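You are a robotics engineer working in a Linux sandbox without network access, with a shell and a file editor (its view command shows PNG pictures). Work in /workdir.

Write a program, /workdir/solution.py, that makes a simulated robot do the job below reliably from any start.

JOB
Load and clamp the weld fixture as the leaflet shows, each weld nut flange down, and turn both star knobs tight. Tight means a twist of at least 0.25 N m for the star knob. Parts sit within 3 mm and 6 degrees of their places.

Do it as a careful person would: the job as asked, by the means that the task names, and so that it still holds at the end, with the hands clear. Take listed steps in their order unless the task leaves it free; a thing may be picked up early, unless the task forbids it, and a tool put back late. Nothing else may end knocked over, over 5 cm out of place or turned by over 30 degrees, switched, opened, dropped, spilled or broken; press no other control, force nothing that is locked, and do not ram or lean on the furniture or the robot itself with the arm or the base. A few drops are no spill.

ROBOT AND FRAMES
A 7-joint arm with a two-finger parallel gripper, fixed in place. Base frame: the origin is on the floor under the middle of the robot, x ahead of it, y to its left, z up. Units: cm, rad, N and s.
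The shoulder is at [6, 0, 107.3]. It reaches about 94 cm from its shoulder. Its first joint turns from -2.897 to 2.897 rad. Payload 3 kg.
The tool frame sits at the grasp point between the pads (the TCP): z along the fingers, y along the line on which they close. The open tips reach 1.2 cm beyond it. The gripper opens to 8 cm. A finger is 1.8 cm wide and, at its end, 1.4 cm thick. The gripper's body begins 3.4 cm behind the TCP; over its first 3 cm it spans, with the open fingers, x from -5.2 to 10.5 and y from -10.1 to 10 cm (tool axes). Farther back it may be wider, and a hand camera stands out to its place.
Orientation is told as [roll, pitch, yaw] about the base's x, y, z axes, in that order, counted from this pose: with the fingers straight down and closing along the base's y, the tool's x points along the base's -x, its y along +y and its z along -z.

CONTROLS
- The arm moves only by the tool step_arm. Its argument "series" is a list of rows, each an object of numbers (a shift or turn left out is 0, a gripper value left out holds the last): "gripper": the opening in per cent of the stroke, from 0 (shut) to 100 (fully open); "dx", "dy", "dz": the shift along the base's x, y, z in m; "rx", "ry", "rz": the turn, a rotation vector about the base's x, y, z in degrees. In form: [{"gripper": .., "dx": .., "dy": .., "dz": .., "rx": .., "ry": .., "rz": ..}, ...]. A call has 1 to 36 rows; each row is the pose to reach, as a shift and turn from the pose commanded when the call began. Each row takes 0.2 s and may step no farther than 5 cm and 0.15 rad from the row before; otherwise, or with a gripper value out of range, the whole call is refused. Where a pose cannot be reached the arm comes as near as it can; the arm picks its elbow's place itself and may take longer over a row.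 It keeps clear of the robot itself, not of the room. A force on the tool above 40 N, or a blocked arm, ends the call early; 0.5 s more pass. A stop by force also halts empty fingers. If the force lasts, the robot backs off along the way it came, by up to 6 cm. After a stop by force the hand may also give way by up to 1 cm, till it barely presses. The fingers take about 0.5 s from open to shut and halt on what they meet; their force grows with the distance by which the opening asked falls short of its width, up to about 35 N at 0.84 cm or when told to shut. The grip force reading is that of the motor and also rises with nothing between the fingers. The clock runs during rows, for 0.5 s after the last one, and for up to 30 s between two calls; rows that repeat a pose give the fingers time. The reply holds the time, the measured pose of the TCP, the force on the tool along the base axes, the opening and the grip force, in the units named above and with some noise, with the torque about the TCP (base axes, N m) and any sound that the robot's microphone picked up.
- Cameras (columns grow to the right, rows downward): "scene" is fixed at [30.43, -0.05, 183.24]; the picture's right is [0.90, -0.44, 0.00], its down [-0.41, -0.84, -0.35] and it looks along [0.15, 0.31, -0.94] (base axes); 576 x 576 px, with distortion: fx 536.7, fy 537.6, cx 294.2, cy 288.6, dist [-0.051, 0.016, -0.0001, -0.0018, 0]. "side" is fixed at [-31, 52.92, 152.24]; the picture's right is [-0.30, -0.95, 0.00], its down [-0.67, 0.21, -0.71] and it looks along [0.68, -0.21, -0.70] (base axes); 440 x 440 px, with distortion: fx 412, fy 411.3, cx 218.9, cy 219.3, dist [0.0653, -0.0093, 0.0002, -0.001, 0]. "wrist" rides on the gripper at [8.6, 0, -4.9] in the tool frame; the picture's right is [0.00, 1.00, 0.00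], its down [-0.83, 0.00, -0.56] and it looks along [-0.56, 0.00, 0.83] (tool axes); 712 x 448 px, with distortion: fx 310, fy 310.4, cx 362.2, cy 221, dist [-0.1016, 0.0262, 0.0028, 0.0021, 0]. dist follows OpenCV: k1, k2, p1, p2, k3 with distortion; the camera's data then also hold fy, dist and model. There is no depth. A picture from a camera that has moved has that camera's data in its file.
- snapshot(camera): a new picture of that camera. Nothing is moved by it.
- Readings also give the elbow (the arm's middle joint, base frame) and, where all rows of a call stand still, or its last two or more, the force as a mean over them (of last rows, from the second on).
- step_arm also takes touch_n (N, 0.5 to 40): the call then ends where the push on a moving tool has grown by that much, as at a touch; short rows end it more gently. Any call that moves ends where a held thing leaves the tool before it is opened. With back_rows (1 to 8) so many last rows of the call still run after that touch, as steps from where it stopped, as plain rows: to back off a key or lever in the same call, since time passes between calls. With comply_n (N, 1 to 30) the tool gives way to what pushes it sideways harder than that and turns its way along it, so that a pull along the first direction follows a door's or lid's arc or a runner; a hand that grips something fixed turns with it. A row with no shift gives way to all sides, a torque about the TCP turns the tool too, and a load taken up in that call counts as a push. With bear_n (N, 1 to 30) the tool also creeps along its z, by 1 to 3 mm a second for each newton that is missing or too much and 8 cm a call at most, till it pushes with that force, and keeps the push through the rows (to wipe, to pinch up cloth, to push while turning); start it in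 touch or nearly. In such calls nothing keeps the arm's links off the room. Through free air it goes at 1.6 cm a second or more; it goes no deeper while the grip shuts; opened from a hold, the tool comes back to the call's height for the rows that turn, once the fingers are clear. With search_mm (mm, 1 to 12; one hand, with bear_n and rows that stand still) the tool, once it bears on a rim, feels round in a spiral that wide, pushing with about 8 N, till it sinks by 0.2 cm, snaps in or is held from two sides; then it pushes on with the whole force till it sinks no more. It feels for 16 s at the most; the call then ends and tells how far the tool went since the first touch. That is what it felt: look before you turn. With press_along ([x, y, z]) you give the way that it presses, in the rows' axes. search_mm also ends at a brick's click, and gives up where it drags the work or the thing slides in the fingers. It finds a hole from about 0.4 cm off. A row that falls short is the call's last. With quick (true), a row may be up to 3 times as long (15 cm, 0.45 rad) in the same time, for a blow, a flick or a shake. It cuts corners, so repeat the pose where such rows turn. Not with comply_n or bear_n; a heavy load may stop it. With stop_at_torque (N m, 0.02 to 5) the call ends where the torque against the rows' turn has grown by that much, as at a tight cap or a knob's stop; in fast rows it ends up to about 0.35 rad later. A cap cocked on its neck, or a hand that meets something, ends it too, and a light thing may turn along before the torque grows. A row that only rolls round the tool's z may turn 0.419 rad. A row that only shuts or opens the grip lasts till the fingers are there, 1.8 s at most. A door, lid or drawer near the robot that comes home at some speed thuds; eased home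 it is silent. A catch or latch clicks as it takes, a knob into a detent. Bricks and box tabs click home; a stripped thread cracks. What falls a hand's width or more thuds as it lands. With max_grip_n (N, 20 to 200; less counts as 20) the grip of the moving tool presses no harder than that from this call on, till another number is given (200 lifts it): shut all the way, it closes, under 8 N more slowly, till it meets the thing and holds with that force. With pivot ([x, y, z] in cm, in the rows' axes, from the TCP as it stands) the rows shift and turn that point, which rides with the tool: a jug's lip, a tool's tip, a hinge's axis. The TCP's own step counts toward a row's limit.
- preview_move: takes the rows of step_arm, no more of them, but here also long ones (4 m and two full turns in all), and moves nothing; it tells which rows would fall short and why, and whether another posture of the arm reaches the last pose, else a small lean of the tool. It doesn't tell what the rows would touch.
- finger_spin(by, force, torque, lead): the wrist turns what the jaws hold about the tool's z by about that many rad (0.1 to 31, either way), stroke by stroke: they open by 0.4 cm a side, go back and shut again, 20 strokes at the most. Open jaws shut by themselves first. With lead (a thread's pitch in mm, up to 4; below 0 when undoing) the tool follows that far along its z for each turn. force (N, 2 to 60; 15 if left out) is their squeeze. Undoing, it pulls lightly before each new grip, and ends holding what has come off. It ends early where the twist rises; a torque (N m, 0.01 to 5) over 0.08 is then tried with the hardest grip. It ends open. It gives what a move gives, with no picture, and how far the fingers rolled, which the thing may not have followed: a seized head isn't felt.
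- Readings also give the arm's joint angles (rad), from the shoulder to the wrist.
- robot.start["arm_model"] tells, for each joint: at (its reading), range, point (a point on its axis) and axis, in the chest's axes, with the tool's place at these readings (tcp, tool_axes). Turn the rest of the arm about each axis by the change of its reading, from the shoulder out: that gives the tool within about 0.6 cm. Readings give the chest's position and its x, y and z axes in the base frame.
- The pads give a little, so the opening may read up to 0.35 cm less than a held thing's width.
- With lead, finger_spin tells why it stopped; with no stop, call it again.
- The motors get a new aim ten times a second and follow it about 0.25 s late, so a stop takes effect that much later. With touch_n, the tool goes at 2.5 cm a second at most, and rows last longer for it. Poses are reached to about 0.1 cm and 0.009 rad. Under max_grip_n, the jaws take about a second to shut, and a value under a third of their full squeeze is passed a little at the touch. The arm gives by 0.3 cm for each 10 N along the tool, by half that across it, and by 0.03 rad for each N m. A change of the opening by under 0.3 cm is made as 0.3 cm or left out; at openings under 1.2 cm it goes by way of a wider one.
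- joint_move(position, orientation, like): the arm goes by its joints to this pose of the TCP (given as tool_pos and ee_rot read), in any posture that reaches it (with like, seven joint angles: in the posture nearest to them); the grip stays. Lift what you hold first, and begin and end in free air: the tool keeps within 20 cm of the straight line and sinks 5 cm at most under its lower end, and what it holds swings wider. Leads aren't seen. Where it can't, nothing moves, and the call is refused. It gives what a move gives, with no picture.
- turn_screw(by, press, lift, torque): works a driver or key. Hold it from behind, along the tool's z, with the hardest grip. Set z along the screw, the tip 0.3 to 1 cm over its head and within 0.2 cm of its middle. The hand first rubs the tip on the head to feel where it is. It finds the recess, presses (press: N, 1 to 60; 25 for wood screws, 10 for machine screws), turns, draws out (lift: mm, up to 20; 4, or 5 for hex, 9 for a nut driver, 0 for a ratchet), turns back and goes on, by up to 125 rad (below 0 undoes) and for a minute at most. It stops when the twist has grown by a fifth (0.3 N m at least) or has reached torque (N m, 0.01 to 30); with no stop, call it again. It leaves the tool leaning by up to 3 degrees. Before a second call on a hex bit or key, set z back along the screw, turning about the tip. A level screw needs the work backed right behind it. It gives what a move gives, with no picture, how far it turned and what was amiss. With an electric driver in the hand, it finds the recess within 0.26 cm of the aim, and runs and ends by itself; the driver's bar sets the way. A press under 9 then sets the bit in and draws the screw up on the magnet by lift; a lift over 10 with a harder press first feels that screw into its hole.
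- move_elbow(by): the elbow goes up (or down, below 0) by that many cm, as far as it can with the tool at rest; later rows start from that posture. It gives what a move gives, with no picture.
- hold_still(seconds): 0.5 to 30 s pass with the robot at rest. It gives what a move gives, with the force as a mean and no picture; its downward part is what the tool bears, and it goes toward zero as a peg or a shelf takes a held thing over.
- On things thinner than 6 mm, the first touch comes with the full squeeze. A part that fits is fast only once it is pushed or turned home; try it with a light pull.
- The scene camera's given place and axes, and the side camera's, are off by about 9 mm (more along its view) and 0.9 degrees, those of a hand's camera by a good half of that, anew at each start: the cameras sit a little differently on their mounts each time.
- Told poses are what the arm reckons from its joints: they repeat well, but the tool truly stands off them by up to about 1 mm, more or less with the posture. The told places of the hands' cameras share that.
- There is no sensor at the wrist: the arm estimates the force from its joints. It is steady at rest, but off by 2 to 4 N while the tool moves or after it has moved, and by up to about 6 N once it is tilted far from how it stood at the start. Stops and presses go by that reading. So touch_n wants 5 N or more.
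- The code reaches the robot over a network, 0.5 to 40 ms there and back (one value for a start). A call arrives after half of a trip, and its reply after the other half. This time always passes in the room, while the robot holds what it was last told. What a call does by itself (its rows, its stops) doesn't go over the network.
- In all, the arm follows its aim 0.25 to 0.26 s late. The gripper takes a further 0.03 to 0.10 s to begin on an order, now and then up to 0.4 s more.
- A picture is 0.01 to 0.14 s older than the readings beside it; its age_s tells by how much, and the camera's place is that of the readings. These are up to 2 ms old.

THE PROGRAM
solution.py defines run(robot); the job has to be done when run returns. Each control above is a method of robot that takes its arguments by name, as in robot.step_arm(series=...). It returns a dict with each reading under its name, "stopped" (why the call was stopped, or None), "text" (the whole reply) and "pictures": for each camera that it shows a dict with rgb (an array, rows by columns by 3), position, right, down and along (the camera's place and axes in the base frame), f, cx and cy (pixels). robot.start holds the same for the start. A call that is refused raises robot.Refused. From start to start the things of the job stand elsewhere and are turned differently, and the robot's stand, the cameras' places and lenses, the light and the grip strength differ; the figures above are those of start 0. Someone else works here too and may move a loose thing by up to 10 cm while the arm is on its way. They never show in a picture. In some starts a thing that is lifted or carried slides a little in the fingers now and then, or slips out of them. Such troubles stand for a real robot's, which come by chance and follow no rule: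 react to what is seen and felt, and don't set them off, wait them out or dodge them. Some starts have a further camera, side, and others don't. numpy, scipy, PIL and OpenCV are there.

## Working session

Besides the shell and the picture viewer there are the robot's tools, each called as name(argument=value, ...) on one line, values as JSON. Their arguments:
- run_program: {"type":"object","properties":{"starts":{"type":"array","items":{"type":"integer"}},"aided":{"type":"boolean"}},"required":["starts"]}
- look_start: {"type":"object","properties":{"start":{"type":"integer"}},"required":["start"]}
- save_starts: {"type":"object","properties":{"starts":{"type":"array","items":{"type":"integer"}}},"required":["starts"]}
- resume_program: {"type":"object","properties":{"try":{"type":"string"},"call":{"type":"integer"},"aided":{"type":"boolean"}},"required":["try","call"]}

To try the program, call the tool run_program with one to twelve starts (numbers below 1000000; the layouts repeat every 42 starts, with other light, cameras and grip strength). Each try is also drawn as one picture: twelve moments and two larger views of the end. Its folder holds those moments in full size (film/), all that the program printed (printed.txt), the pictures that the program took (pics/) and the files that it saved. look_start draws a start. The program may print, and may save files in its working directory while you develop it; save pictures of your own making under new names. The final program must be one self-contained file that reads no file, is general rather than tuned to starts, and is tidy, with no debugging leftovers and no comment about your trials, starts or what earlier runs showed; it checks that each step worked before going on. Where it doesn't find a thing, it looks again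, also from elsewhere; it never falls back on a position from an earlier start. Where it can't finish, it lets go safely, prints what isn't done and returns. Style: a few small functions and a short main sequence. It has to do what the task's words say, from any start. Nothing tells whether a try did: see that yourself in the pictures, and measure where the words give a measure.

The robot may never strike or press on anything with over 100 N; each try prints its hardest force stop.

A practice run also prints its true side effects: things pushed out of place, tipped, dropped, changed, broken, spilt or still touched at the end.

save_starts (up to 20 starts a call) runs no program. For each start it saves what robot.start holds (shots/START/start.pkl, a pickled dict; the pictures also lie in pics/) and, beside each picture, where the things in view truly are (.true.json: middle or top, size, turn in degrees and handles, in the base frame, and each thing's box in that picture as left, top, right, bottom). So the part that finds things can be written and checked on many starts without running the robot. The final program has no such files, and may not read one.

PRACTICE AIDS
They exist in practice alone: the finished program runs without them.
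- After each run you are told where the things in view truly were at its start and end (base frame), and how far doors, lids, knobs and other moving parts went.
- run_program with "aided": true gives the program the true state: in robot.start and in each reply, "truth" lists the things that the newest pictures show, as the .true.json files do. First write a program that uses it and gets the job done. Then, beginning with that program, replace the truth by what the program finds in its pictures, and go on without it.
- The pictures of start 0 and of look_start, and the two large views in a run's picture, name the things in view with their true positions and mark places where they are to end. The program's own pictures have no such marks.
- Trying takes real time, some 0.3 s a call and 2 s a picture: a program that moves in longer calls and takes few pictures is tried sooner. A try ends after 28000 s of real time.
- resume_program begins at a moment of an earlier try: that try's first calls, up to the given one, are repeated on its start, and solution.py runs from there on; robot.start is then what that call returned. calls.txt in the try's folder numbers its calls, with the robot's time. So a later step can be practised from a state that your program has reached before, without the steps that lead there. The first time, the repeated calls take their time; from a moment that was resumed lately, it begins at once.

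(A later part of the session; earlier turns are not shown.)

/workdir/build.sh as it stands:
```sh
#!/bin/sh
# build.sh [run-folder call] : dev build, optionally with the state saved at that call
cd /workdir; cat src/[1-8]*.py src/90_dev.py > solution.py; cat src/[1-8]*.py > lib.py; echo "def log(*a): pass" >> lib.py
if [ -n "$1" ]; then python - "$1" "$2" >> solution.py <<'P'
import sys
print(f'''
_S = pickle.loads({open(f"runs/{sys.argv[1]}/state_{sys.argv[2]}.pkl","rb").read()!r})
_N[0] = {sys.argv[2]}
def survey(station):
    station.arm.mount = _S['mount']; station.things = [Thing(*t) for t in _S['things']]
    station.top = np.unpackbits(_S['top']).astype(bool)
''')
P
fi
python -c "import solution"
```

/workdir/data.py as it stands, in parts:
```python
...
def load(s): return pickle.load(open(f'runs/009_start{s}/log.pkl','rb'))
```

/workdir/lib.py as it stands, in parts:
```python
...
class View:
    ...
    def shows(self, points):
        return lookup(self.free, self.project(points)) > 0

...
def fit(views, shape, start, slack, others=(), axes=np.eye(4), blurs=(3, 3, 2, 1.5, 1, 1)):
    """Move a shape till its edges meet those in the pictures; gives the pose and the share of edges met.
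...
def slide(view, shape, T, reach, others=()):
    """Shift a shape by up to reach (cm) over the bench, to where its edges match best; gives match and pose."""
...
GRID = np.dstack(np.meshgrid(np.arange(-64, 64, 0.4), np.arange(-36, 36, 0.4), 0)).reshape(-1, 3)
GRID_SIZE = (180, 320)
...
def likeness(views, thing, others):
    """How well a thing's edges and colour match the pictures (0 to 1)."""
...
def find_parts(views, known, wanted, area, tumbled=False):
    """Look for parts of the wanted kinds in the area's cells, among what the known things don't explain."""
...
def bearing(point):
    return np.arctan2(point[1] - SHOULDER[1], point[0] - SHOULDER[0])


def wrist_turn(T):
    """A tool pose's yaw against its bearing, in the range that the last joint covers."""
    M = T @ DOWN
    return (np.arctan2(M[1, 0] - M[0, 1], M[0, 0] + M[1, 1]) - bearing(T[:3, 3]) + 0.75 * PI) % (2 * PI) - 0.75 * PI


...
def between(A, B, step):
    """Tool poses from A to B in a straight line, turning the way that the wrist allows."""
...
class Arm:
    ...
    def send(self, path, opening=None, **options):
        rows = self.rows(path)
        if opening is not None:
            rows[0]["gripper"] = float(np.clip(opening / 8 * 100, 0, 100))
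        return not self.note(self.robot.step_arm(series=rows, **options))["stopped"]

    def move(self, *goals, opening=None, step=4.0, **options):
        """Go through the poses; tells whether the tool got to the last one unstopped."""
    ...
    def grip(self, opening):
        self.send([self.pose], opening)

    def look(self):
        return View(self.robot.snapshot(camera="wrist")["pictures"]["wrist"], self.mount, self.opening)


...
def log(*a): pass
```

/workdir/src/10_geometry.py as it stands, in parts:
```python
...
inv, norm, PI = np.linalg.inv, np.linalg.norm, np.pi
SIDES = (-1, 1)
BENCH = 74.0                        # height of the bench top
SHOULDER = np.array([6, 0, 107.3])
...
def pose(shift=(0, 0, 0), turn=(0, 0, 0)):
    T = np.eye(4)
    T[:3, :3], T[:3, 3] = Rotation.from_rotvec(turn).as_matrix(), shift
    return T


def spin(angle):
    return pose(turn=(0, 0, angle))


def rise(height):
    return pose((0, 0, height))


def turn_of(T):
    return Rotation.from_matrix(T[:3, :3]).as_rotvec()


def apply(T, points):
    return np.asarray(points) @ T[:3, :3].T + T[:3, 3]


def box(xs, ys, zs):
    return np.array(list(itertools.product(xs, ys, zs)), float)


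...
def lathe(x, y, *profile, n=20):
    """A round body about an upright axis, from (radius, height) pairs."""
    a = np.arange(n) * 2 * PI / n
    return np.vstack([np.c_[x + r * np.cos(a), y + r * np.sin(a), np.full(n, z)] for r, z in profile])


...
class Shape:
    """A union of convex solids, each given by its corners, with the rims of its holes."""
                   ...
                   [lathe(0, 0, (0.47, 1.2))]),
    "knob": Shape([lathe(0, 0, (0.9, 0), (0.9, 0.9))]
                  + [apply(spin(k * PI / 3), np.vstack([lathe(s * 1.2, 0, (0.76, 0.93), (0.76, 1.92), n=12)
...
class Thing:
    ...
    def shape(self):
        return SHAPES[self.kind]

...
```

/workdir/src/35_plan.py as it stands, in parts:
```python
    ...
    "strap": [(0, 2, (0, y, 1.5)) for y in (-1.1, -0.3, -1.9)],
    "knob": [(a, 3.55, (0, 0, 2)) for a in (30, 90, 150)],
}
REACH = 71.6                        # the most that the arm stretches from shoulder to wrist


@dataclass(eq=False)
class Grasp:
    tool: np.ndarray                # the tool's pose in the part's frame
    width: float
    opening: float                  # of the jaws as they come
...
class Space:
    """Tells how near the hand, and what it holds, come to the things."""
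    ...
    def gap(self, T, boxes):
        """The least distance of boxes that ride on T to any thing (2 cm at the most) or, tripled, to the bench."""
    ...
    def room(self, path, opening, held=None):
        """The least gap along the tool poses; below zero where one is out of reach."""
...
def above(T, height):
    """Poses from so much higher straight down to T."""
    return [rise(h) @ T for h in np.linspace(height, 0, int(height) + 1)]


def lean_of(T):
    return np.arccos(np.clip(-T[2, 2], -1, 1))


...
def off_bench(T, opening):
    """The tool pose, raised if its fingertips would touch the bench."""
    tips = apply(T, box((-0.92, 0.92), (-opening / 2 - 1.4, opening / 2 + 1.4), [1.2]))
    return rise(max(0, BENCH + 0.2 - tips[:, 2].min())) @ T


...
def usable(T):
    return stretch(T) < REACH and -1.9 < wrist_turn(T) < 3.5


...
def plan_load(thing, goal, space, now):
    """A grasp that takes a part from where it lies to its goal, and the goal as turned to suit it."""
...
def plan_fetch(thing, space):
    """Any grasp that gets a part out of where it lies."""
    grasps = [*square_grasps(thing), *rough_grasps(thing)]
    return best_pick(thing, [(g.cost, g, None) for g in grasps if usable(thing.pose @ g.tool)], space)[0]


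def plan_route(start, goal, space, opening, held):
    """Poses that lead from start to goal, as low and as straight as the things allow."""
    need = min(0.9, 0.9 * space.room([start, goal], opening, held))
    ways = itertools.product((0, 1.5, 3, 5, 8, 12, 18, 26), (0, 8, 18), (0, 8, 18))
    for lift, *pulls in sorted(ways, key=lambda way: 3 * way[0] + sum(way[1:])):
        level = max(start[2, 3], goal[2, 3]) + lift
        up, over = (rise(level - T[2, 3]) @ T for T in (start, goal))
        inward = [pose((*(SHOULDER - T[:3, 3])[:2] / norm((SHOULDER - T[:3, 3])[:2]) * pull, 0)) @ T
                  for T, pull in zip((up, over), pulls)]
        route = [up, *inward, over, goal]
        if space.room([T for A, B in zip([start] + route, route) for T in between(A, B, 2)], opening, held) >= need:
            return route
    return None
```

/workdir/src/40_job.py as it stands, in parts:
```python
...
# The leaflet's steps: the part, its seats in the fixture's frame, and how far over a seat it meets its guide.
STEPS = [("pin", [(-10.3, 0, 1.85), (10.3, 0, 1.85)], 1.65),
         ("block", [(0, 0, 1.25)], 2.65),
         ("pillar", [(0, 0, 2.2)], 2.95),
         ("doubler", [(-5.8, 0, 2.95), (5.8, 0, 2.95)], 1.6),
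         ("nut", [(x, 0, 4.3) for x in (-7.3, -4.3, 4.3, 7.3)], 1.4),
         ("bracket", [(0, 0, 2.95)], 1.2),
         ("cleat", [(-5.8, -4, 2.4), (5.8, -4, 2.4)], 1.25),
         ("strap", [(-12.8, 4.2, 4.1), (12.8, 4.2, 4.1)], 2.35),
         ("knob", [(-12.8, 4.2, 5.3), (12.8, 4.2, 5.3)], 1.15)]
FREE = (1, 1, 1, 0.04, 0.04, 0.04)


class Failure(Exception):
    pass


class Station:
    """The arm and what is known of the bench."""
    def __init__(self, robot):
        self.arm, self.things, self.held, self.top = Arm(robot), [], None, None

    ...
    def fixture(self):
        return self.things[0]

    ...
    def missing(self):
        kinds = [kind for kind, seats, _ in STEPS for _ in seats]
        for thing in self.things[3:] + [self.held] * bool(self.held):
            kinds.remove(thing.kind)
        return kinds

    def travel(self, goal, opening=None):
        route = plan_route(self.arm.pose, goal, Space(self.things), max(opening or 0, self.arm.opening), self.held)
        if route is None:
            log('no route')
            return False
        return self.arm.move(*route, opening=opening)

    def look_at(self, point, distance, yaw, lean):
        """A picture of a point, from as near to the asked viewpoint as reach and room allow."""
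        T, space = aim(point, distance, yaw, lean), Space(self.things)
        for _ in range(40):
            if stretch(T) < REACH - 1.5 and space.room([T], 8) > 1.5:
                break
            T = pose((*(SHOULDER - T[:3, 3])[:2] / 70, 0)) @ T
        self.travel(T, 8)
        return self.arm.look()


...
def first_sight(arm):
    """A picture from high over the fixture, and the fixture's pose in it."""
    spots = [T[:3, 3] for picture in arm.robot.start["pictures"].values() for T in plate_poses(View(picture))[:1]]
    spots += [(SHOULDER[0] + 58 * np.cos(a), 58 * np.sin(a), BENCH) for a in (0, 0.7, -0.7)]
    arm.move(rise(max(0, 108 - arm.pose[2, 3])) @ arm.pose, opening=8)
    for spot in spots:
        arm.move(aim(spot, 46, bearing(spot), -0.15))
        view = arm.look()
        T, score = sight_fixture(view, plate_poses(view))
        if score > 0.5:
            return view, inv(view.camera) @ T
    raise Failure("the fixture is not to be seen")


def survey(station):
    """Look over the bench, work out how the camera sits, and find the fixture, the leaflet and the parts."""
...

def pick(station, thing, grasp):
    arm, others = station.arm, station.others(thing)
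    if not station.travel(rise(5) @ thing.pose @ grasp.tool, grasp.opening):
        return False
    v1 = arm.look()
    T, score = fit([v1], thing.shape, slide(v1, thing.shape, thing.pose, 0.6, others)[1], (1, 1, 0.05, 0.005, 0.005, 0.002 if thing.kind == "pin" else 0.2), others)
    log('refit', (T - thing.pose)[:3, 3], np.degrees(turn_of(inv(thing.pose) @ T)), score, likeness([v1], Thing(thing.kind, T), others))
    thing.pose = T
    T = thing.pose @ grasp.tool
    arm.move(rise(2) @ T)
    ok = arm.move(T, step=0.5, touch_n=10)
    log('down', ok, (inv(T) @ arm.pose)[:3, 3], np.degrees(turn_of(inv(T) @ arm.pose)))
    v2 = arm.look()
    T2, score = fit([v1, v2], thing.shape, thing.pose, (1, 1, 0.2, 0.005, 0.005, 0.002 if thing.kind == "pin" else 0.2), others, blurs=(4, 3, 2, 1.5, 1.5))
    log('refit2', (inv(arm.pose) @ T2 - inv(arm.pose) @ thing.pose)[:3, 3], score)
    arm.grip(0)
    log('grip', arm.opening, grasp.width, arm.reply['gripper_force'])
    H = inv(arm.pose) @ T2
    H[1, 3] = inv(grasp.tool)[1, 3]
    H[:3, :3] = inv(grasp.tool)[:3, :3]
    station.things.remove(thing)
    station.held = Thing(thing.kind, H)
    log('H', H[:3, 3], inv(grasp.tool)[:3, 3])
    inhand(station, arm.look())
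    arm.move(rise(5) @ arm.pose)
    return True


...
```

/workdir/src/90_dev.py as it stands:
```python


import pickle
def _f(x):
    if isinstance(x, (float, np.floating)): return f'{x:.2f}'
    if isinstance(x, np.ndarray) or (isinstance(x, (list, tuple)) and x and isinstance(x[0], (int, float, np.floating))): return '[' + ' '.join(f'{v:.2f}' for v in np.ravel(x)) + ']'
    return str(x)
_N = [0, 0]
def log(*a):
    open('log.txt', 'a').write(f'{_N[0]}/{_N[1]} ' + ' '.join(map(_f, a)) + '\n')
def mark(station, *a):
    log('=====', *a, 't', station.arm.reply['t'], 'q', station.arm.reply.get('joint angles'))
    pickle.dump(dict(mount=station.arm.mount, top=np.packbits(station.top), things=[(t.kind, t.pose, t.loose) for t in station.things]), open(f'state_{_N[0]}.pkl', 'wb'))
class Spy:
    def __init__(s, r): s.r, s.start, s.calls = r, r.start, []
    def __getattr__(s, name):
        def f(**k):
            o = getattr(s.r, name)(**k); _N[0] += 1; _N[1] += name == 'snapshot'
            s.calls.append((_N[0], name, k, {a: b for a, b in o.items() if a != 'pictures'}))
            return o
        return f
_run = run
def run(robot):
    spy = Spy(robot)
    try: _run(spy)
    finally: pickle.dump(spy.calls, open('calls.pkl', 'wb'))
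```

View /workdir/v/k.png

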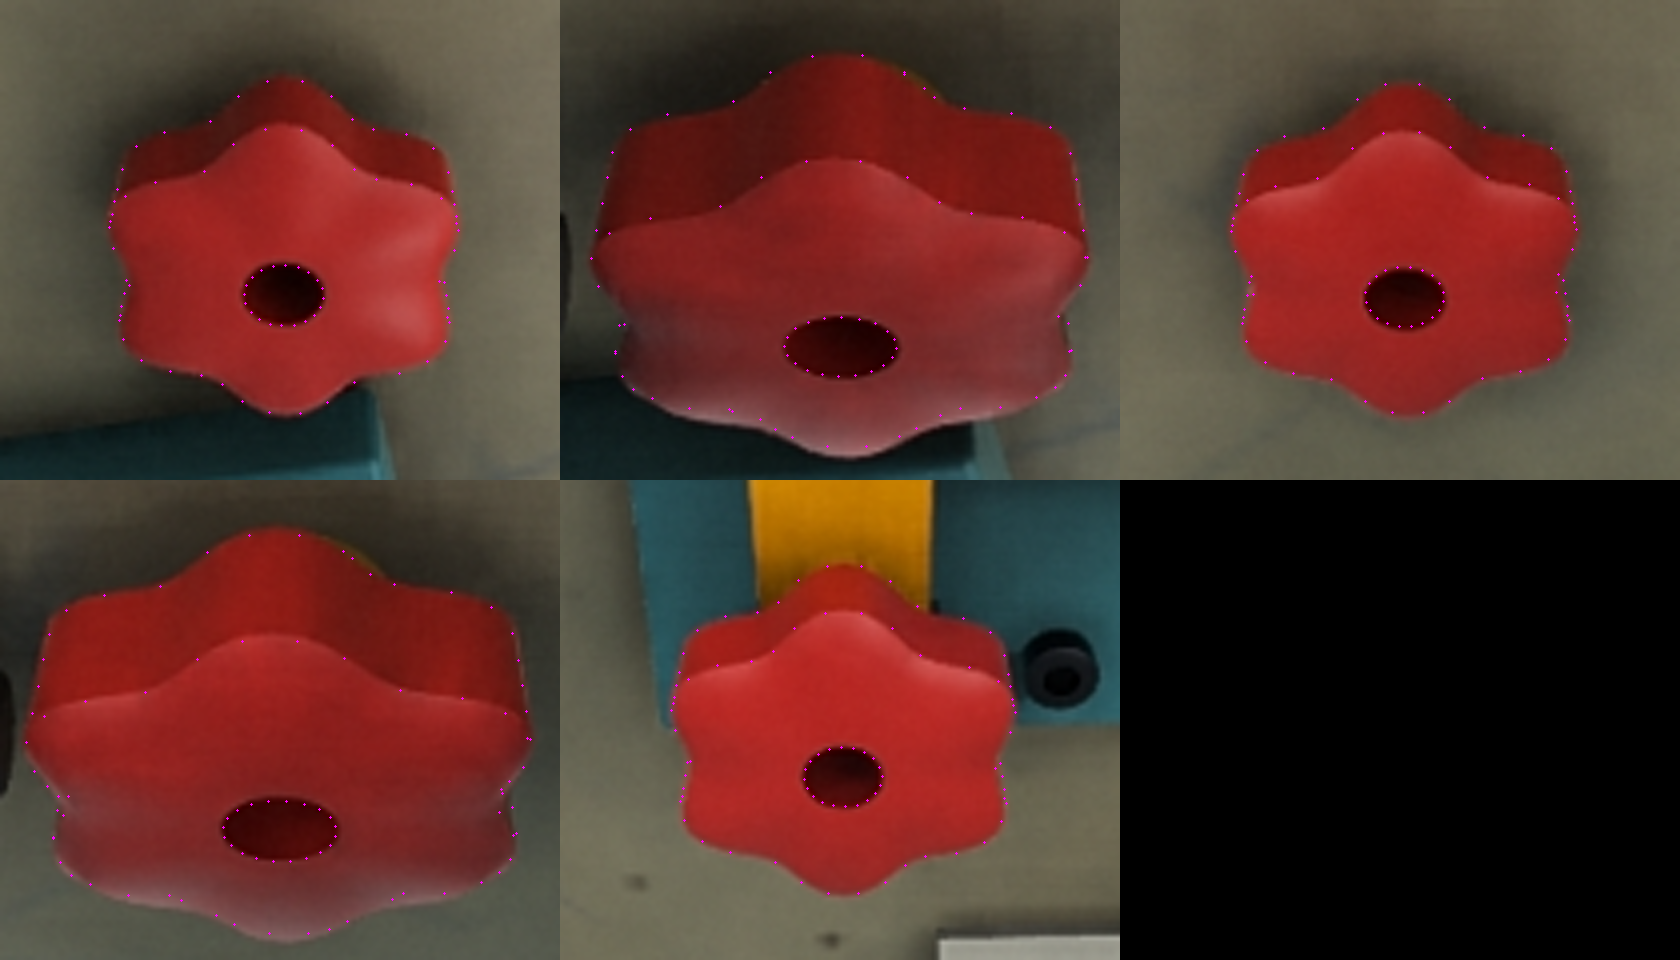

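```bash
cd /workdir && python - <<'P'
import re
s=open('src/10_geometry.py').read()
a=s.index('    "knob": Shape('); b=s.index('}\n\n\n@dataclass')
s=s[:a]+'''    "knob": Shape([lathe(0, 0, (0.85, 0), (0.85, 0.98)), lathe(0, 0, (1.66, 0.98), (1.66, 1.89), (0.6, 2.1))]
                  + [apply(spin(k * PI / 3), np.vstack([lathe(s * 1.28, 0, (0.7, 0.98), (0.7, 1.91), n=12)
                                                        for s in SIDES])) for k in range(3)],
                  [lathe(0, 0, (0.42, 2.1))]),
'''+s[b:]
s=s.replace('''def box(xs''','''def apart(A, B, points):
    """How far the points go, at the most, between two poses."""
    return norm(apply(A, points) - apply(B, points), axis=1).max()


def box(xs''',1)
open('src/10_geometry.py','w').write(s)
s=open('src/35_plan.py').read()
s=s.replace('"knob": [(a, 3.55,','"knob": [(a, 3.4,')
s=s.replace('''def plan_route(''','''def plan_rest(held, rest, spots, space, goal):
    """The nearest of the spots where the held part, turned like rest, has room and can be loaded from."""
    options = [(norm(spot - rest[:3, 3]) + 4 * abs(turn), spot, turn) for spot in spots for turn in np.arange(-3, 4) / 2]
    for _, spot, turn in sorted(options, key=lambda option: option[0]):
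        T = spin(turn) @ pose(turn=turn_of(rest))
        T[:3, 3] = *spot[:2], BENCH - apply(T, held.shape.corners)[:, 2].min()
        tool = off_bench(T @ inv(held.pose), 8)
        if usable(tool) and space.gap(rise(1) @ T, held.shape.bounds) > 1.5 and space.room(above(tool, 5), 8) > 0.5:
            near = [Thing(held.kind, T @ spin(a)) for a in (0, -0.3, 0.3)]
            if T[2, 2] < 0.8 or all(plan_load(thing, goal, space, tool)[0] for thing in near):
                return tool
    return None


def plan_strokes(T, space):
    """The two ends of a third of a turn that the open hand can make round a knob held at T."""
    ends = [(T @ spin(k * PI / 3), T @ spin((k + 2) * PI / 3)) for k in range(6)]
    ends = [(A, B) for A, B in ends if usable(A) and usable(B) and wrist_turn(A) > wrist_turn(B)]
    return max(ends, key=lambda e: min(space.room(between(*e, 1), KNOB_CLEAR), 0.25) - 0.01 * abs(wrist_turn(e[0]) - 1.8))


def plan_route(''')
s=s.replace('''REACH = 71.6 ''','''KNOB_CLEAR = 4.6                    # the opening at which the jaws pass a knob's lobes
REACH = 71.6 ''')
open('src/35_plan.py','w').write(s)

s=open('src/40_job.py').read()
s=s[:s.index('def pick(station')]
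s=s.replace('''class Failure(Exception):
    pass
''','''class Setback(Exception):
    """Something didn't go as it should."""


def need(ok, otherwise):
    if not ok:
        raise Setback(otherwise)
''').replace('raise Failure(','raise Setback(')
a=s.index('    def travel('); b=s.index('    def look_at(')
s=s[:a]+'''    def travel(self, goal, opening=None):
        route = plan_route(self.arm.pose, goal, Space(self.things), max(opening or 0, self.arm.opening), self.held)
        need(route, "there is no free way")
        need(self.arm.move(*route, opening=opening), "the arm was stopped on its way")

'''+s[b:]
s+='''def review(station, point, turn=0):
    """Look at the bench round a point anew: forget the parts that are gone, and find the missing ones."""
    views = [station.look_at(point, 26, bearing(point) + turn + a, -0.2) for a in (-0.9, 0.3, 1.5)]
    for thing in [thing for thing in station.things if thing.loose and norm((thing.middle - point)[:2]) < 16]:
        showing = [view for view in views if view.shows([thing.middle])[0]]
        if showing and likeness(showing, thing, station.others(thing)) < 0.4:
            log('gone', thing.kind)
            station.things.remove(thing)
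    area = station.top & (norm((apply(station.fixture.pose, GRID) - point)[:, :2], axis=1) < 22)
    station.things += find_parts(views, station.things, station.missing(), area, tumbled=True)
    log('review', point, 'missing', station.missing())


def find(station, kind):
    """The loose parts of a kind; if none is known, the whole bench is searched again."""
    spots = [(x, y, 0) for y in (-6, 14) for x in (0, -22, 22, -40, 40)]
    for spot, turn in [(None, 0)] + [(spot, turn) for turn in (0, 0.6) for spot in spots]:
        if spot:
            review(station, apply(station.fixture.pose, spot), turn)
        parts = [thing for thing in station.things if thing.kind == kind and thing.loose]
        if parts:
            return parts
    raise Lost(f"a {kind} is not to be found")


class Lost(Exception):
    pass


def pick(station, thing, grasp):
    """Take a part, after a last look at it from close by."""
    arm, others, station.scene = station.arm, station.others(thing), thing.middle
    station.travel(rise(5) @ thing.pose @ grasp.tool, grasp.opening)
    view = arm.look()
    slack = (1, 1, 0.05, 0.005, 0.005, 0.002 if thing.kind == "pin" else 0.2)
    seen = Thing(thing.kind, fit([view], thing.shape, slide(view, thing.shape, thing.pose, 0.6, others)[1], slack, others)[0])
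    score = likeness([view], seen, others)
    log('refit', (seen.pose - thing.pose)[:3, 3], np.degrees(turn_of(inv(thing.pose) @ seen.pose)), score, 'lean', lean_of(thing.pose @ grasp.tool))
    need(score > 0.35, f"the {thing.kind} is not where it was")
    thing.pose, T = seen.pose, seen.pose @ grasp.tool
    need(arm.move(rise(4) @ T, T, step=0.5, touch_n=10), f"the way down to the {thing.kind} is blocked")
    x, _, z = (inv(arm.pose) @ T)[:3, 3]
    arm.grip(0)
    log('grip', arm.opening, grasp.width, arm.reply['gripper_force'])
    need(abs(arm.opening - grasp.width) < 0.25 * grasp.width, f"the grip missed the {thing.kind}")
    station.things.remove(thing)
    station.held = Thing(thing.kind, pose((x, 0, z)) @ inv(grasp.tool))
    need(arm.move(rise(5) @ arm.pose), f"the {thing.kind} didn't come up")


def let_go(station, T, loose=True):
    """Open the jaws round the part, which then lies at T, and draw the hand up."""
    arm, thing = station.arm, Thing(station.held.kind, T, loose)
    arm.grip(arm.opening + 0.7)
    station.things.append(thing)
    station.held, station.scene = None, thing.middle
    arm.move(rise(5) @ arm.pose)
    return thing


def set_down(station, rest, goal):
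    """Put the held part on a free spot of the bench, turned like rest."""
    arm, held = station.arm, station.held
    inner = cv2.erode(station.top.reshape(GRID_SIZE).astype(np.uint8), np.ones((15, 15)))[::3, ::3] > 0
    spots = apply(station.fixture.pose, GRID.reshape(*GRID_SIZE, 3)[::3, ::3][inner])
    T = plan_rest(held, rest, spots[norm(spots - SHOULDER, axis=1) > 50], Space(station.things), goal)
    need(T is not None, "there is no free spot on the bench")
    station.travel(rise(3) @ T)
    arm.move(rise(-0.15) @ T, step=0.3, touch_n=6)
    log('set down', (inv(station.fixture.pose) @ T)[:3, 3], (arm.pose - T)[:3, 3], arm.reply['stopped'])
    thing = let_go(station, T @ held.pose)
    station.things.remove(thing)
    review(station, thing.middle)


def in_hand(view, held):
    """The pose of the held part in the tool's frame, in case it has slid."""
    starts = [pose((x, 0, z), (0, tip, 0)) @ held.pose for x in (0, -0.5, 0.5) for z in (0, 0.5) for tip in (0, -0.25, 0.25)]
    fits = [fit([view], held.shape, view.tool @ H, (0.3, 0.05, 0.3, 0.005, 0.1, 0.005), axes=view.tool, blurs=(6, 4, 3, 2, 1.5, 1.5)) for H in starts]
    T, score = max(fits, key=lambda f: f[1] + 0.1 * (f is fits[0]))
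    H = inv(view.tool) @ T
    log('inhand', (H - held.pose)[:3, 3], np.degrees(turn_of(H @ inv(held.pose))), score, fits[0][1], apart(H, held.pose, held.shape.corners))
    need(score > 0.4, f"the {held.kind} sits oddly in the hand")
    return H if apart(H, held.pose, held.shape.corners) > 0.25 else held.pose


def insert(station, target, entry):
    """Lower the held part over its guides, feeling for them where it lands on one."""
    arm, held, F = station.arm, station.held, station.fixture.pose
    hover = rise(max(BENCH + 8.2 - target[2, 3], entry + 1.3))
    station.travel(hover @ target @ inv(held.pose))
    for _ in range(3):
        view = arm.look()
        held.pose = in_hand(view, held)
        others = station.things[1:] + [Thing(held.kind, view.tool @ held.pose)]
        seen = fit([view], station.fixture.shape, F, (0.3, 0.3, 0.02, 0.002, 0.002, 0.005), others, blurs=(4, 3, 2, 1.5, 1.5))[0]
        T = seen @ inv(F) @ target @ inv(held.pose)
        log('fixture', arm.pose[:3, :3].T @ (seen @ inv(F) @ target - target)[:3, 3], 'room', Space(station.things).room(above(T, 3), arm.opening))
        need(Space(station.things).room(above(T, 3), arm.opening) > 0, f"the {held.kind} has slid too far")
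        need(arm.move(hover @ T, rise(entry + 0.4) @ T, step=1), "the arm was stopped over the fixture")
        arm.move(rise(-0.6) @ T, step=0.2, touch_n=7)
        log('insert', (arm.pose - T)[:3, 3], arm.opening, (arm.reply['stopped'] or '')[:70])
        if (arm.pose - T)[2, 3] > 0.25:
            arm.send([arm.pose] * 3, bear_n=10, search_mm=4)
            log('search', (arm.pose - T)[:3, 3], arm.opening, arm.reply['t'], (arm.reply['stopped'] or '')[:90])
        need(arm.opening > 0.5, f"the {held.kind} slipped out")
        if (arm.pose - T)[2, 3] < 0.25:
            return
        arm.move(hover @ T)
    raise Setback(f"the {held.kind} won't go down")


def tighten(station):
    """Screw the held knob down in strokes of a third of a turn, till it twice stands the twist."""
    arm, stops = station.arm, 0
    first, last = plan_strokes(arm.pose, Space(station.things))
    z0 = arm.pose[2, 3]
    for stroke in range(40):
        start = arm.pose
        free = arm.move(start @ spin(0) if 0 else last, stop_at_torque=TWIST) if 0 else None
    return


def check_seat(station, thing):
    """Make sure that the part sits as it should, if need be with a second look."""
    views, others = [station.arm.look()], station.others(thing)
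    for turn in (0.8, -0.8, None):
        T, score = fit(views, thing.shape, thing.pose, (0.2, 0.2, 0.05, 0.03, 0.03, 0.1), others)
        log('check', (inv(thing.pose) @ T)[:3, 3], np.degrees(turn_of(inv(thing.pose) @ T)), score)
        if score > 0.5 and norm((T - thing.pose)[:3, 3]) < 0.27 and norm(turn_of(inv(thing.pose) @ T)) < 0.09:
            return
        if turn:
            views.append(station.look_at(thing.middle, 20, bearing(thing.middle) + turn, -0.2))
    station.things.remove(thing)
    raise Setback(f"the {thing.kind} doesn't sit in its place")
'''
open('src/40_job.py','w').write(s)
P
python - <<'P'
import pickle
c=pickle.load(open('/workdir/runs/011_start0/calls.pkl','rb'))
for n,name,k,o in c:
    if n in (345,346,347,349): print(n,name,{a:b for a,b in o.items() if a not in('text',) and 'chest' not in a})
P
```

```text
345 step_arm {'stopped': None, 't': 426.0, 'tool_pos': [62.53, 30.3, 82.91], 'ee_rot': [-0.002, -0.005, 1.316], 'wrist_force': [-0.5, -0.4, -1.1], 'ft_torque': [-0.04, -0.12, 0.09], 'gripper_width': 3.29, 'gripper_force': 34.9, 'joint angles': [0.454, 0.611, 0.04, 1.859, -0.033, 0.668, -0.803], 'elbow': [28.2, 11.19, 128.52], "joints allow a turn about the tool's z of": [3.491, -3.316], 'truth': [{'name': 'backing block', 'centre': [50.6, 36.4, 77.4], 'size': [4.0, 3.0, 4.0], 'yaw': 135.0, 'tilt': 0, 'foot_top_z': [75.4, 79.4]}, {'name': 'hinge pillar', 'centre': [50.6, 36.4, 77.2], 'size': [28.4, 5.6, 1.9], 'yaw': 135.0, 'tilt': 0, 'foot_top_z': [76.3, 78.2]}, {'name': 'door stay bracket', 'centre': [50.5, 36.4, 79.0], 'size': [3.4, 4.2, 3.9], 'yaw': -45.0, 'tilt': 0, 'foot_top_z': [77.1, 80.9]}, {'name': 'pilot pin', 'centre': [43.3, 43.7, 78.3], 'size': [2.0, 2.0, 5.0], 'yaw': 53.0, 'tilt': 0, 'foot_top_z': [75.8, 80.8]}, {'name':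 'hinge doubler', 'centre': [46.4, 40.6, 77.8], 'size': [6.0, 4.2, 1.4], 'yaw': -45.0, 'tilt': 0, 'foot_top_z': [77.1, 78.4]}, {'name': 'angle cleat', 'centre': [43.7, 37.8, 77.7], 'size': [3.6, 3.4, 2.4], 'yaw': -46.0, 'tilt': 0, 'foot_top_z': [76.5, 78.9]}, {'name': 'clamp strap', 'centre': [43.7, 47.7, 78.8], 'size': [2.0, 8.4, 1.2], 'yaw': -45.0, 'tilt': 0, 'foot_top_z': [78.2, 79.4]}, {'name': 'pilot pin', 'centre': [57.9, 29.1, 78.3], 'size': [2.0, 2.0, 5.0], 'yaw': 170.0, 'tilt': 0, 'foot_top_z': [75.8, 80.8]}, {'name': 'hinge doubler', 'centre': [54.7, 32.4, 77.8], 'size': [6.0, 4.2, 1.4], 'yaw': -45.0, 'tilt': 0, 'foot_top_z': [77.1, 78.4]}, {'name': 'angle cleat', 'centre': [51.8, 29.5, 77.7], 'size': [3.6, 3.4, 2.4], 'yaw': -45.0, 'tilt': 0, 'foot_top_z': [76.5, 78.9]}, {'name': 'clamp strap', 'centre': [61.7, 29.5, 78.8], 'size': [2.0, 8.4, 1.2], 'yaw': -45.0, 'tilt': 0, 'foot_top_z': [78.2, 79.4]}, {'name': 'weld nut', 'centre': [55.7, 31.2, 79.0], 'size': [2.2, 2.2, 1.0], 'yaw': 15.0, 'tilt': 0, 'foot_top_z': [78.5, 79.5]}, {'name': 'weld nut', 'centre': [45.3, 41.6, 79.0], 'size': [2.2, 2.2, 1.0], 'yaw': -166.0, 'tilt': 0, 'foot_top_z': [78.5, 79.5]}, {'name': 'weld nut', 'centre': [53.6, 33.3, 79.0], 'size': [2.2, 2.2, 1.0], 'yaw': -44.0, 'tilt': 0, 'foot_top_z': [78.5, 79.5]}, {'name': 'weld nut', 'centre': [47.5, 39.4, 79.0], 'size': [2.2, 2.2, 1.0], 'yaw': -165.0, 'tilt': 0, 'foot_top_z': [78.5, 79.5]}, {'name': 'star knob', 'centre': [48.6, 44.7, 77.0], 'size': [3.9, 3.4, 2.1], 'yaw': -119.0, 'tilt': 161, 'foot_top_z': [75.3, 78.8]}]}
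346 step_arm {'stopped': "stopped in row 6: the force on the tool changed by as much as was asked; the commanded pose now lies on the row's line, as far along as the tool got", 't': 427.7, 'tool_pos': [62.52, 30.33, 82.03], 'ee_rot': [-0.003, -0.009, 1.316], 'wrist_force': [0.2, 1.7, -1.0], 'ft_torque': [-0.01, -0.27, -0.01], 'gripper_width': 3.29, 'gripper_force': 34.9, 'joint angles': [0.452, 0.627, 0.042, 1.859, -0.033, 0.649, -0.803], 'elbow': [28.5, 11.29, 128.1], "joints allow a turn about the tool's z of": [3.491, -3.316], 'stopped in row 6': "the force on the tool changed by as much as was asked; the commanded pose now lies on the row's line, as far along as the tool got", 'truth': [{'name': 'backing block', 'centre': [50.6, 36.4, 77.4], 'size': [4.0, 3.0, 4.0], 'yaw': 135.0, 'tilt': 0, 'foot_top_z': [75.4, 79.4]}, {'name': 'hinge pillar', 'centre': [50.6, 36.4, 77.2], 'size': [28.4, 5.6, 1.9], 'yaw': 135.0, 'tilt': 0, 'foot_top_z': [76.3, 78.2]}, {'name': 'door stay bracket', 'centre': [50.5, 36.4, 79.0], 'size': [3.4, 4.2, 3.9], 'yaw': -45.0, 'tilt': 0, 'foot_top_z': [77.1, 80.9]}, {'name': 'pilot pin', 'centre': [43.3, 43.7, 78.3], 'size': [2.0, 2.0, 5.0], 'yaw': 53.0, 'tilt': 0, 'foot_top_z': [75.8, 80.8]}, {'name': 'hinge doubler', 'centre': [46.4, 40.6, 77.8], 'size': [6.0, 4.2, 1.4], 'yaw': -45.0, 'tilt': 0, 'foot_top_z': [77.1, 78.4]}, {'name': 'angle cleat', 'centre': [43.7, 37.8, 77.7], 'size': [3.6, 3.4, 2.4], 'yaw': -46.0, 'tilt': 0, 'foot_top_z': [76.5, 78.9]}, {'name': 'clamp strap', 'centre': [43.7, 47.7, 78.8], 'size': [2.0, 8.4, 1.2], 'yaw': -45.0, 'tilt': 0, 'foot_top_z': [78.2, 79.4]}, {'name': 'pilot pin', 'centre': [57.9, 29.1, 78.3], 'size': [2.0, 2.0, 5.0], 'yaw': 170.0, 'tilt': 0, 'foot_top_z': [75.8, 80.8]}, {'name': 'hinge doubler', 'centre':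 [54.7, 32.4, 77.8], 'size': [6.0, 4.2, 1.4], 'yaw': -45.0, 'tilt': 0, 'foot_top_z': [77.1, 78.4]}, {'name': 'angle cleat', 'centre': [51.8, 29.5, 77.7], 'size': [3.6, 3.4, 2.4], 'yaw': -45.0, 'tilt': 0, 'foot_top_z': [76.5, 78.9]}, {'name': 'clamp strap', 'centre': [61.7, 29.5, 78.8], 'size': [2.0, 8.4, 1.2], 'yaw': -45.0, 'tilt': 0, 'foot_top_z': [78.2, 79.4]}, {'name': 'weld nut', 'centre': [55.7, 31.2, 79.0], 'size': [2.2, 2.2, 1.0], 'yaw': 15.0, 'tilt': 0, 'foot_top_z': [78.5, 79.5]}, {'name': 'weld nut', 'centre': [45.3, 41.6, 79.0], 'size': [2.2, 2.2, 1.0], 'yaw': -166.0, 'tilt': 0, 'foot_top_z': [78.5, 79.5]}, {'name': 'weld nut', 'centre': [53.6, 33.3, 79.0], 'size': [2.2, 2.2, 1.0], 'yaw': -44.0, 'tilt': 0, 'foot_top_z': [78.5, 79.5]}, {'name': 'weld nut', 'centre': [47.5, 39.4, 79.0], 'size': [2.2, 2.2, 1.0], 'yaw': -165.0, 'tilt': 0, 'foot_top_z': [78.5, 79.5]}, {'name': 'star knob', 'centre': [48.6, 44.7, 77.0], 'size': [3.9, 3.4, 2.1], 'yaw': -119.0, 'tilt': 161, 'foot_top_z': [75.3, 78.8]}]}
347 finger_spin {'stopped': None, 't': 493.1, 'tool_pos': [62.58, 30.32, 81.81], 'ee_rot': [-0.009, -0.005, -1.831], 'wrist_force': [-1.9, -1.2, 0.7], 'mean force': [-1.65, -0.73, 0.34], 'ft_torque': [-0.08, -0.31, 0.02], 'gripper_width': 5.11, 'gripper_force': 0.0, 'joint angles': [0.878, 0.691, -0.412, 1.826, 0.401, 0.719, 2.072], 'elbow': [25.1, 17.91, 126.79], 'fingers rolled': 18.85, 'strokes': 7, 'truth': [{'name': 'backing block', 'centre': [50.6, 36.4, 77.4], 'size': [4.0, 3.0, 4.0], 'yaw': 135.0, 'tilt': 0, 'foot_top_z': [75.4, 79.4]}, {'name': 'hinge pillar', 'centre': [50.6, 36.4, 77.2], 'size': [28.4, 5.6, 1.9], 'yaw': 135.0, 'tilt': 0, 'foot_top_z': [76.3, 78.2]}, {'name': 'door stay bracket', 'centre': [50.5, 36.4, 79.0], 'size': [3.4, 4.2, 3.9], 'yaw': -45.0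, 'tilt': 0, 'foot_top_z': [77.1, 80.9]}, {'name': 'pilot pin', 'centre': [43.3, 43.7, 78.3], 'size': [2.0, 2.0, 5.0], 'yaw': 53.0, 'tilt': 0, 'foot_top_z': [75.8, 80.8]}, {'name': 'hinge doubler', 'centre': [46.4, 40.6, 77.8], 'size': [6.0, 4.2, 1.4], 'yaw': -45.0, 'tilt': 0, 'foot_top_z': [77.1, 78.4]}, {'name': 'angle cleat', 'centre': [43.7, 37.8, 77.7], 'size': [3.6, 3.4, 2.4], 'yaw': -46.0, 'tilt': 0, 'foot_top_z': [76.5, 78.9]}, {'name': 'clamp strap', 'centre': [43.7, 47.7, 78.8], 'size': [2.0, 8.4, 1.2], 'yaw': -45.0, 'tilt': 0, 'foot_top_z': [78.2, 79.4]}, {'name': 'pilot pin', 'centre': [57.9, 29.1, 78.3], 'size': [2.0, 2.0, 5.0], 'yaw': 170.0, 'tilt': 0, 'foot_top_z': [75.8, 80.8]}, {'name': 'hinge doubler', 'centre': [54.7, 32.4, 77.8], 'size': [6.0, 4.2, 1.4], 'yaw': -45.0, 'tilt': 0, 'foot_top_z': [77.1, 78.4]}, {'name': 'angle cleat', 'centre': [51.8, 29.5, 77.7], 'size': [3.6, 3.4, 2.4], 'yaw': -45.0, 'tilt': 0, 'foot_top_z': [76.5, 78.9]}, {'name': 'clamp strap', 'centre': [61.7, 29.5, 78.8], 'size': [2.0, 8.4, 1.2], 'yaw': -45.0, 'tilt': 0, 'foot_top_z': [78.2, 79.4]}, {'name': 'weld nut', 'centre': [55.7, 31.2, 79.0], 'size': [2.2, 2.2, 1.0], 'yaw': 15.0, 'tilt': 0, 'foot_top_z': [78.5, 79.5]}, {'name': 'weld nut', 'centre': [45.3, 41.6, 79.0], 'size': [2.2, 2.2, 1.0], 'yaw': -166.0, 'tilt': 0, 'foot_top_z': [78.5, 79.5]}, {'name': 'weld nut', 'centre': [53.6, 33.3, 79.0], 'size': [2.2, 2.2, 1.0], 'yaw': -44.0, 'tilt': 0, 'foot_top_z': [78.5, 79.5]}, {'name': 'weld nut', 'centre': [47.5, 39.4, 79.0], 'size': [2.2, 2.2, 1.0], 'yaw': -165.0, 'tilt': 0, 'foot_top_z': [78.5, 79.5]}, {'name': 'star knob', 'centre': [48.6, 44.7, 77.0], 'size': [3.9, 3.4, 2.1], 'yaw': -119.0, 'tilt': 161, 'foot_top_z': [75.3, 78.8]}]}
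349 finger_spin {'stopped': 'the twist at the wrist rose to the torque asked for', 't': 589.6, 'tool_pos': [62.57, 30.36, 81.6], 'ee_rot': [0.005, -0.009, 0.776], 'wrist_force': [-1.4, -0.6, -0.1], 'mean force': [-1.45, -0.68, -0.1], 'ft_torque': [0.0, -0.23, -0.06], 'gripper_width': 5.09, 'gripper_force': 0.0, 'joint angles': [0.37, 0.642, 0.127, 1.852, -0.115, 0.648, -0.213], 'elbow': [29.41, 10.21, 127.69], 'fingers rolled': 3.211, 'strokes': 4, 'truth': [{'name': 'backing block', 'centre': [50.6, 36.4, 77.4], 'size': [4.0, 3.0, 4.0], 'yaw': 135.0, 'tilt': 0, 'foot_top_z': [75.4, 79.4]}, {'name': 'hinge pillar', 'centre': [50.6, 36.4, 77.2], 'size': [28.4, 5.6, 1.9], 'yaw': 135.0, 'tilt': 0, 'foot_top_z': [76.3, 78.2]}, {'name': 'door stay bracket', 'centre': [50.5, 36.4, 79.0], 'size': [3.4, 4.2, 3.9], 'yaw': -45.0, 'tilt': 0, 'foot_top_z': [77.1, 81.0]}, {'name': 'pilot pin', 'centre': [43.3, 43.7, 78.3], 'size': [2.0, 2.0, 5.0], 'yaw': 53.0, 'tilt': 0, 'foot_top_z': [75.8, 80.8]}, {'name': 'hinge doubler', 'centre': [46.4, 40.6, 77.8], 'size': [6.0, 4.2, 1.4], 'yaw': -45.0, 'tilt': 0, 'foot_top_z': [77.1, 78.5]}, {'name': 'angle cleat', 'centre': [43.7, 37.8, 77.7], 'size': [3.6, 3.4, 2.4], 'yaw': -46.0, 'tilt': 0, 'foot_top_z': [76.5, 78.9]}, {'name': 'clamp strap', 'centre': [43.7, 47.7, 78.8], 'size': [2.0, 8.4, 1.2], 'yaw': -45.0, 'tilt': 0, 'foot_top_z': [78.2, 79.4]}, {'name': 'pilot pin', 'centre': [57.9, 29.1, 78.3], 'size': [2.0, 2.0, 5.0], 'yaw': 170.0, 'tilt': 0, 'foot_top_z': [75.8, 80.8]}, {'name': 'hinge doubler', 'centre': [54.7, 32.4, 77.8], 'size': [6.0, 4.2, 1.4], 'yaw': -45.0, 'tilt': 0, 'foot_top_z': [77.1, 78.4]}, {'name': 'angle cleat', 'centre': [51.8, 29.5, 77.7], 'size': [3.6, 3.4, 2.4], 'yaw': -45.0, 'tilt': 0, 'foot_top_z': [76.5, 78.9]},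 {'name': 'clamp strap', 'centre': [61.7, 29.5, 78.8], 'size': [2.0, 8.4, 1.2], 'yaw': -45.0, 'tilt': 0, 'foot_top_z': [78.2, 79.4]}, {'name': 'weld nut', 'centre': [55.7, 31.2, 78.9], 'size': [2.2, 2.2, 1.0], 'yaw': 15.0, 'tilt': 0, 'foot_top_z': [78.4, 79.5]}, {'name': 'weld nut', 'centre': [45.3, 41.6, 79.0], 'size': [2.2, 2.2, 1.0], 'yaw': -166.0, 'tilt': 0, 'foot_top_z': [78.4, 79.5]}, {'name': 'weld nut', 'centre': [53.6, 33.3, 78.9], 'size': [2.2, 2.2, 1.0], 'yaw': -44.0, 'tilt': 0, 'foot_top_z': [78.4, 79.5]}, {'name': 'weld nut', 'centre': [47.5, 39.4, 79.0], 'size': [2.2, 2.2, 1.0], 'yaw': -165.0, 'tilt': 0, 'foot_top_z': [78.4, 79.5]}, {'name': 'star knob', 'centre': [48.6, 44.7, 77.0], 'size': [3.9, 3.4, 2.1], 'yaw': -119.0, 'tilt': 161, 'foot_top_z': [75.3, 78.8]}]}
```

```bash
cd /workdir && python - <<'P'
s=open('src/35_plan.py').read()
a=s.index('def plan_strokes('); b=s.index('def plan_route(')
s=s[:a]+'''def plan_strokes(held, goal, space):
    """How to set the held knob on its stud so that the hand has room for strokes, and how long those are (rad)."""
    def worth(option):
        path = [option[0] @ spin(-a) @ inv(held.pose) for a in np.linspace(0, option[1], 13)]
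        if not all(map(usable, path)) or wrist_turn(path[0]) < wrist_turn(path[-1]):
            return -9
        return min(space.room(path, KNOB_CLEAR), 0.2) + 0.04 * option[1] - 0.005 * abs(wrist_turn(path[6]) - 0.8)

    return max(((goal @ spin(k * PI / 12), n * PI / 3) for k in range(24) for n in (1, 2)), key=worth)


'''+s[b:]
open('src/35_plan.py','w').write(s)
s=open('src/40_job.py').read()
a=s.index('def tighten('); b=s.index('def check_seat(')
s=s[:a]+'''def tighten(station, target, stroke):
    """Screw the held knob down, stroke by stroke, till it has twice stood the twist; gives its pose."""
    arm, grip, stops = station.arm, inv(station.held.pose), 0
    T = pose((arm.pose @ station.held.pose)[:3, 3], turn_of(target))
    lead = PITCH * stroke / (2 * PI)
    for k in range(int(12 * 2 * PI / stroke)):
        free = arm.send([rise(-lead * s) @ T @ spin(-stroke * s) @ grip for s in np.linspace(0, 1, 18)[1:]], stop_at_torque=TWIST)
        turned = -turn_of(inv(T) @ arm.pose @ inv(grip))[2]
        log('stroke', k, turned, (arm.pose @ inv(grip) - target)[:3, 3], arm.reply['wrist_force'], arm.reply['ft_torque'], arm.opening, (arm.reply['stopped'] or '')[:60])
        stops = 0 if free else stops + 1
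        if stops == 2:
            return target @ spin(-turned)
        T = rise(-min(lead, (T - target)[2, 3])) @ T @ spin((PI / 6 - turned) % (PI / 3) - PI / 6)
        arm.grip(KNOB_CLEAR)
        arm.move(T @ grip)
        arm.grip(0)
        need(abs(arm.opening - 3.4) < 0.4, "the knob came off its stud")
    raise Setback("the knob doesn't get tight")


'''+s[b:]
s=s.replace('''FREE = (1,''','''PITCH, TWIST = 0.125, 0.45          # of the studs' thread (cm); to which the knobs are turned (N m)
FREE = (1,''')
s=s.replace('''        if (arm.pose - T)[2, 3] > 0.25:''','''        if (arm.pose - T)[2, 3] > high:''').replace('''        if (arm.pose - T)[2, 3] < 0.25:''','''        if (arm.pose - T)[2, 3] < high:''')
s=s.replace('''    hover = rise(max(''','''    high = 0.92 if held.kind == "knob" else 0.27
    hover = rise(max(''')
s=s.replace('''self.top = Arm(robot), [], None, None''','''self.top, self.scene = Arm(robot), [], None, None, None''')
s+='''

def fetch(station, parts, goal):
    """Move one of the parts to where it can be gripped for loading."""
    for thing in parts:
        grasp = plan_fetch(thing, Space(station.others(thing)))
        if grasp:
            log('fetch', thing.kind, (inv(station.fixture.pose) @ thing.pose)[:3, 3], thing.pose[2, 2], grasp.cost)
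            pick(station, thing, grasp)
            return set_down(station, thing.pose, goal)
    raise Setback(f"the {parts[0].kind} is out of the hand's reach")


def try_loading(station, kind, goal, entry):
    """Bring a part to its seat, or else one step nearer to it; tells whether it is seated."""
    parts = sorted(find(station, kind), key=lambda thing: norm(thing.middle - goal[:3, 3]))
    for thing in parts:
        grasp, target = plan_load(thing, goal, Space(station.others(thing)), station.arm.pose)
        if grasp:
            break
    else:
        return fetch(station, parts, goal)
    pick(station, thing, grasp)
    if kind == "knob":
        target, stroke = plan_strokes(station.held, goal, Space(station.things))
    insert(station, target, entry)
    if kind == "knob":
        target = tighten(station, target, stroke)
    check_seat(station, let_go(station, target, loose=False))
    return True


def recover(station, goal):
    """After a setback: put down what is still held, and see how things lie."""
    arm = station.arm
    if station.held:
        arm.grip(0)
        station.scene = arm.pose[:3, 3] * (1, 1, 0) + (0, 0, BENCH)
        if arm.opening < 0.5:
            station.held = None
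    arm.move(rise(max(0, BENCH + 11 - arm.pose[2, 3])) @ arm.pose)
    if station.held:
        set_down(station, np.eye(4), goal)
    else:
        review(station, station.scene)


def load(station, kind, seat, entry):
    goal, upset = station.fixture.pose @ pose(seat), False
    for _ in range(8):
        try:
            if upset:
                recover(station, goal)
            upset = False
            if try_loading(station, kind, goal, entry):
                return
        except Setback as setback:
            print(f"{kind}: {setback}")
            log('SETBACK', setback, station.arm.reply['t'], (inv(station.fixture.pose) @ station.arm.pose)[:3, 3], station.arm.opening, station.arm.reply['stopped'])
            upset = True
    raise Lost(f"a {kind} could not be loaded")


def run(robot):
    station = Station(robot)
    try:
        survey(station)
        for kind, seats, entry in STEPS:
            for seat in seats:
                mark(station, kind, seat)
                goal = station.fixture.pose @ pose(seat)
                if any(t.kind == kind and not t.loose and norm((t.pose - goal)[:3, 3]) < 0.5 for t in station.things):
                    continue
                load(station, kind, seat, entry)
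        print("done")
    except (Lost, Setback) as trouble:
        print("Not done:", trouble)
    station.arm.move(rise(12) @ station.arm.pose)
'''
s=s.replace('''[(-10.3, 0, 1.85), (10.3, 0, 1.85)], 1.65)''','''[(-10.3, 0, 1.85), (10.3, 0, 1.85)], 1.65)''').replace('(0, 0, 1.25)], 2.65','(0, 0, 1.33)], 2.6').replace('(0, 0, 2.2)], 2.95','(0, 0, 2.25)], 2.9').replace('2.95), (5.8, 0, 2.95)], 1.6','3.03), (5.8, 0, 3.03)], 1.55').replace('(x, 0, 4.3)','(x, 0, 4.38)').replace('[(0, 0, 2.95)], 1.2','[(0, 0, 3.03)], 1.15').replace('-4, 2.4), (5.8, -4, 2.4)','-4, 2.43), (5.8, -4, 2.43)').replace('4.2, 4.1), (12.8, 4.2, 4.1)','4.2, 4.13), (12.8, 4.2, 4.13)').replace('4.2, 5.3), (12.8, 4.2, 5.3)','4.2, 5.33), (12.8, 4.2, 5.33)')
open('src/40_job.py','w').write(s)
P
./build.sh 011_start0 310
```

```text
(no output)
```

resume_program(try="011_start0", call=310)

```text
start 0: the program ran to its end; ended at 1208 s after 328 calls; force stops 2, the hardest at 40 N; side effects: wf knob1 is still touched; picture: runs/012_start0/film.png
truly, at the start (base frame, cm): backing block middle [28.2, 58.3, 76.0], turned -155.0 degrees; hinge pillar middle [32.8, 25.8, 74.9], turned 138.0 degrees; door stay bracket middle [79.1, 4.3, 75.9], turned -44.0 degrees; pilot pin middle [45.9, 54.5, 76.5], turned 100.0 degrees; hinge doubler middle [18.1, 56.3, 74.7], turned -23.0 degrees; angle cleat middle [52.6, 9.9, 75.2], turned -116.0 degrees; clamp strap middle [76.0, 26.6, 74.6], turned 25.0 degrees; pilot pin middle [27.4, 68.3, 76.5], turned -146.0 degrees; hinge doubler middle [13.0, 64.8, 74.7], turned -56.0 degrees; angle cleat middle [65.7, 0.8, 75.2], turned 57.0 degrees; clamp strap middle [69.6, 17.3, 74.6], turned -130.0 degrees; weld nut middle [25.0, 73.0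, 74.5], turned 75.0 degrees; weld nut middle [42.5, 29.0, 74.5], turned 136.0 degrees; weld nut middle [30.6, 65.2, 74.5], turned -38.0 degrees; weld nut middle [28.9, 43.0, 74.5], turned -160.0 degrees; star knob middle [59.3, 17.6, 75.0], turned 64.0 degrees
truly, at the end (base frame, cm): backing block middle [50.6, 36.4, 77.4], turned 135.0 degrees; hinge pillar middle [50.6, 36.4, 77.2], turned 135.0 degrees; door stay bracket middle [50.5, 36.4, 79.0], turned -45.0 degrees; pilot pin middle [43.3, 43.7, 78.3], turned 53.0 degrees; hinge doubler middle [46.4, 40.6, 77.8], turned -45.0 degrees; angle cleat middle [43.7, 37.8, 77.7], turned -46.0 degrees; clamp strap middle [43.7, 47.7, 78.8], turned -45.0 degrees; pilot pin middle [57.9, 29.1, 78.3], turned 170.0 degrees; hinge doubler middle [54.7, 32.4, 77.8], turned -45.0 degrees; angle cleat middle [51.8, 29.5, 77.7], turned -45.0 degrees; clamp strap middle [61.7, 29.5, 78.8], turned -45.0 degrees; weld nut middle [55.7, 31.2, 79.0], turned 15.0 degrees; weld nut middle [45.3, 41.6, 78.9], turned -166.0 degrees; weld nut middle [53.6, 33.3, 79.0], turned -44.0 degrees; weld nut middle [47.5, 39.4, 78.9], turned -165.0 degrees; star knob middle [44.5, 48.4, 80.4], turned 55.0 degrees
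knob: the knob doesn't sit in its place
knob: the knob won't go down
knob: the knob won't go down
knob: the knob won't go down
knob: the knob won't go down
knob: the knob won't go down
knob: the knob won't go down
knob: the knob won't go down
Not done: a knob could not be loaded
```

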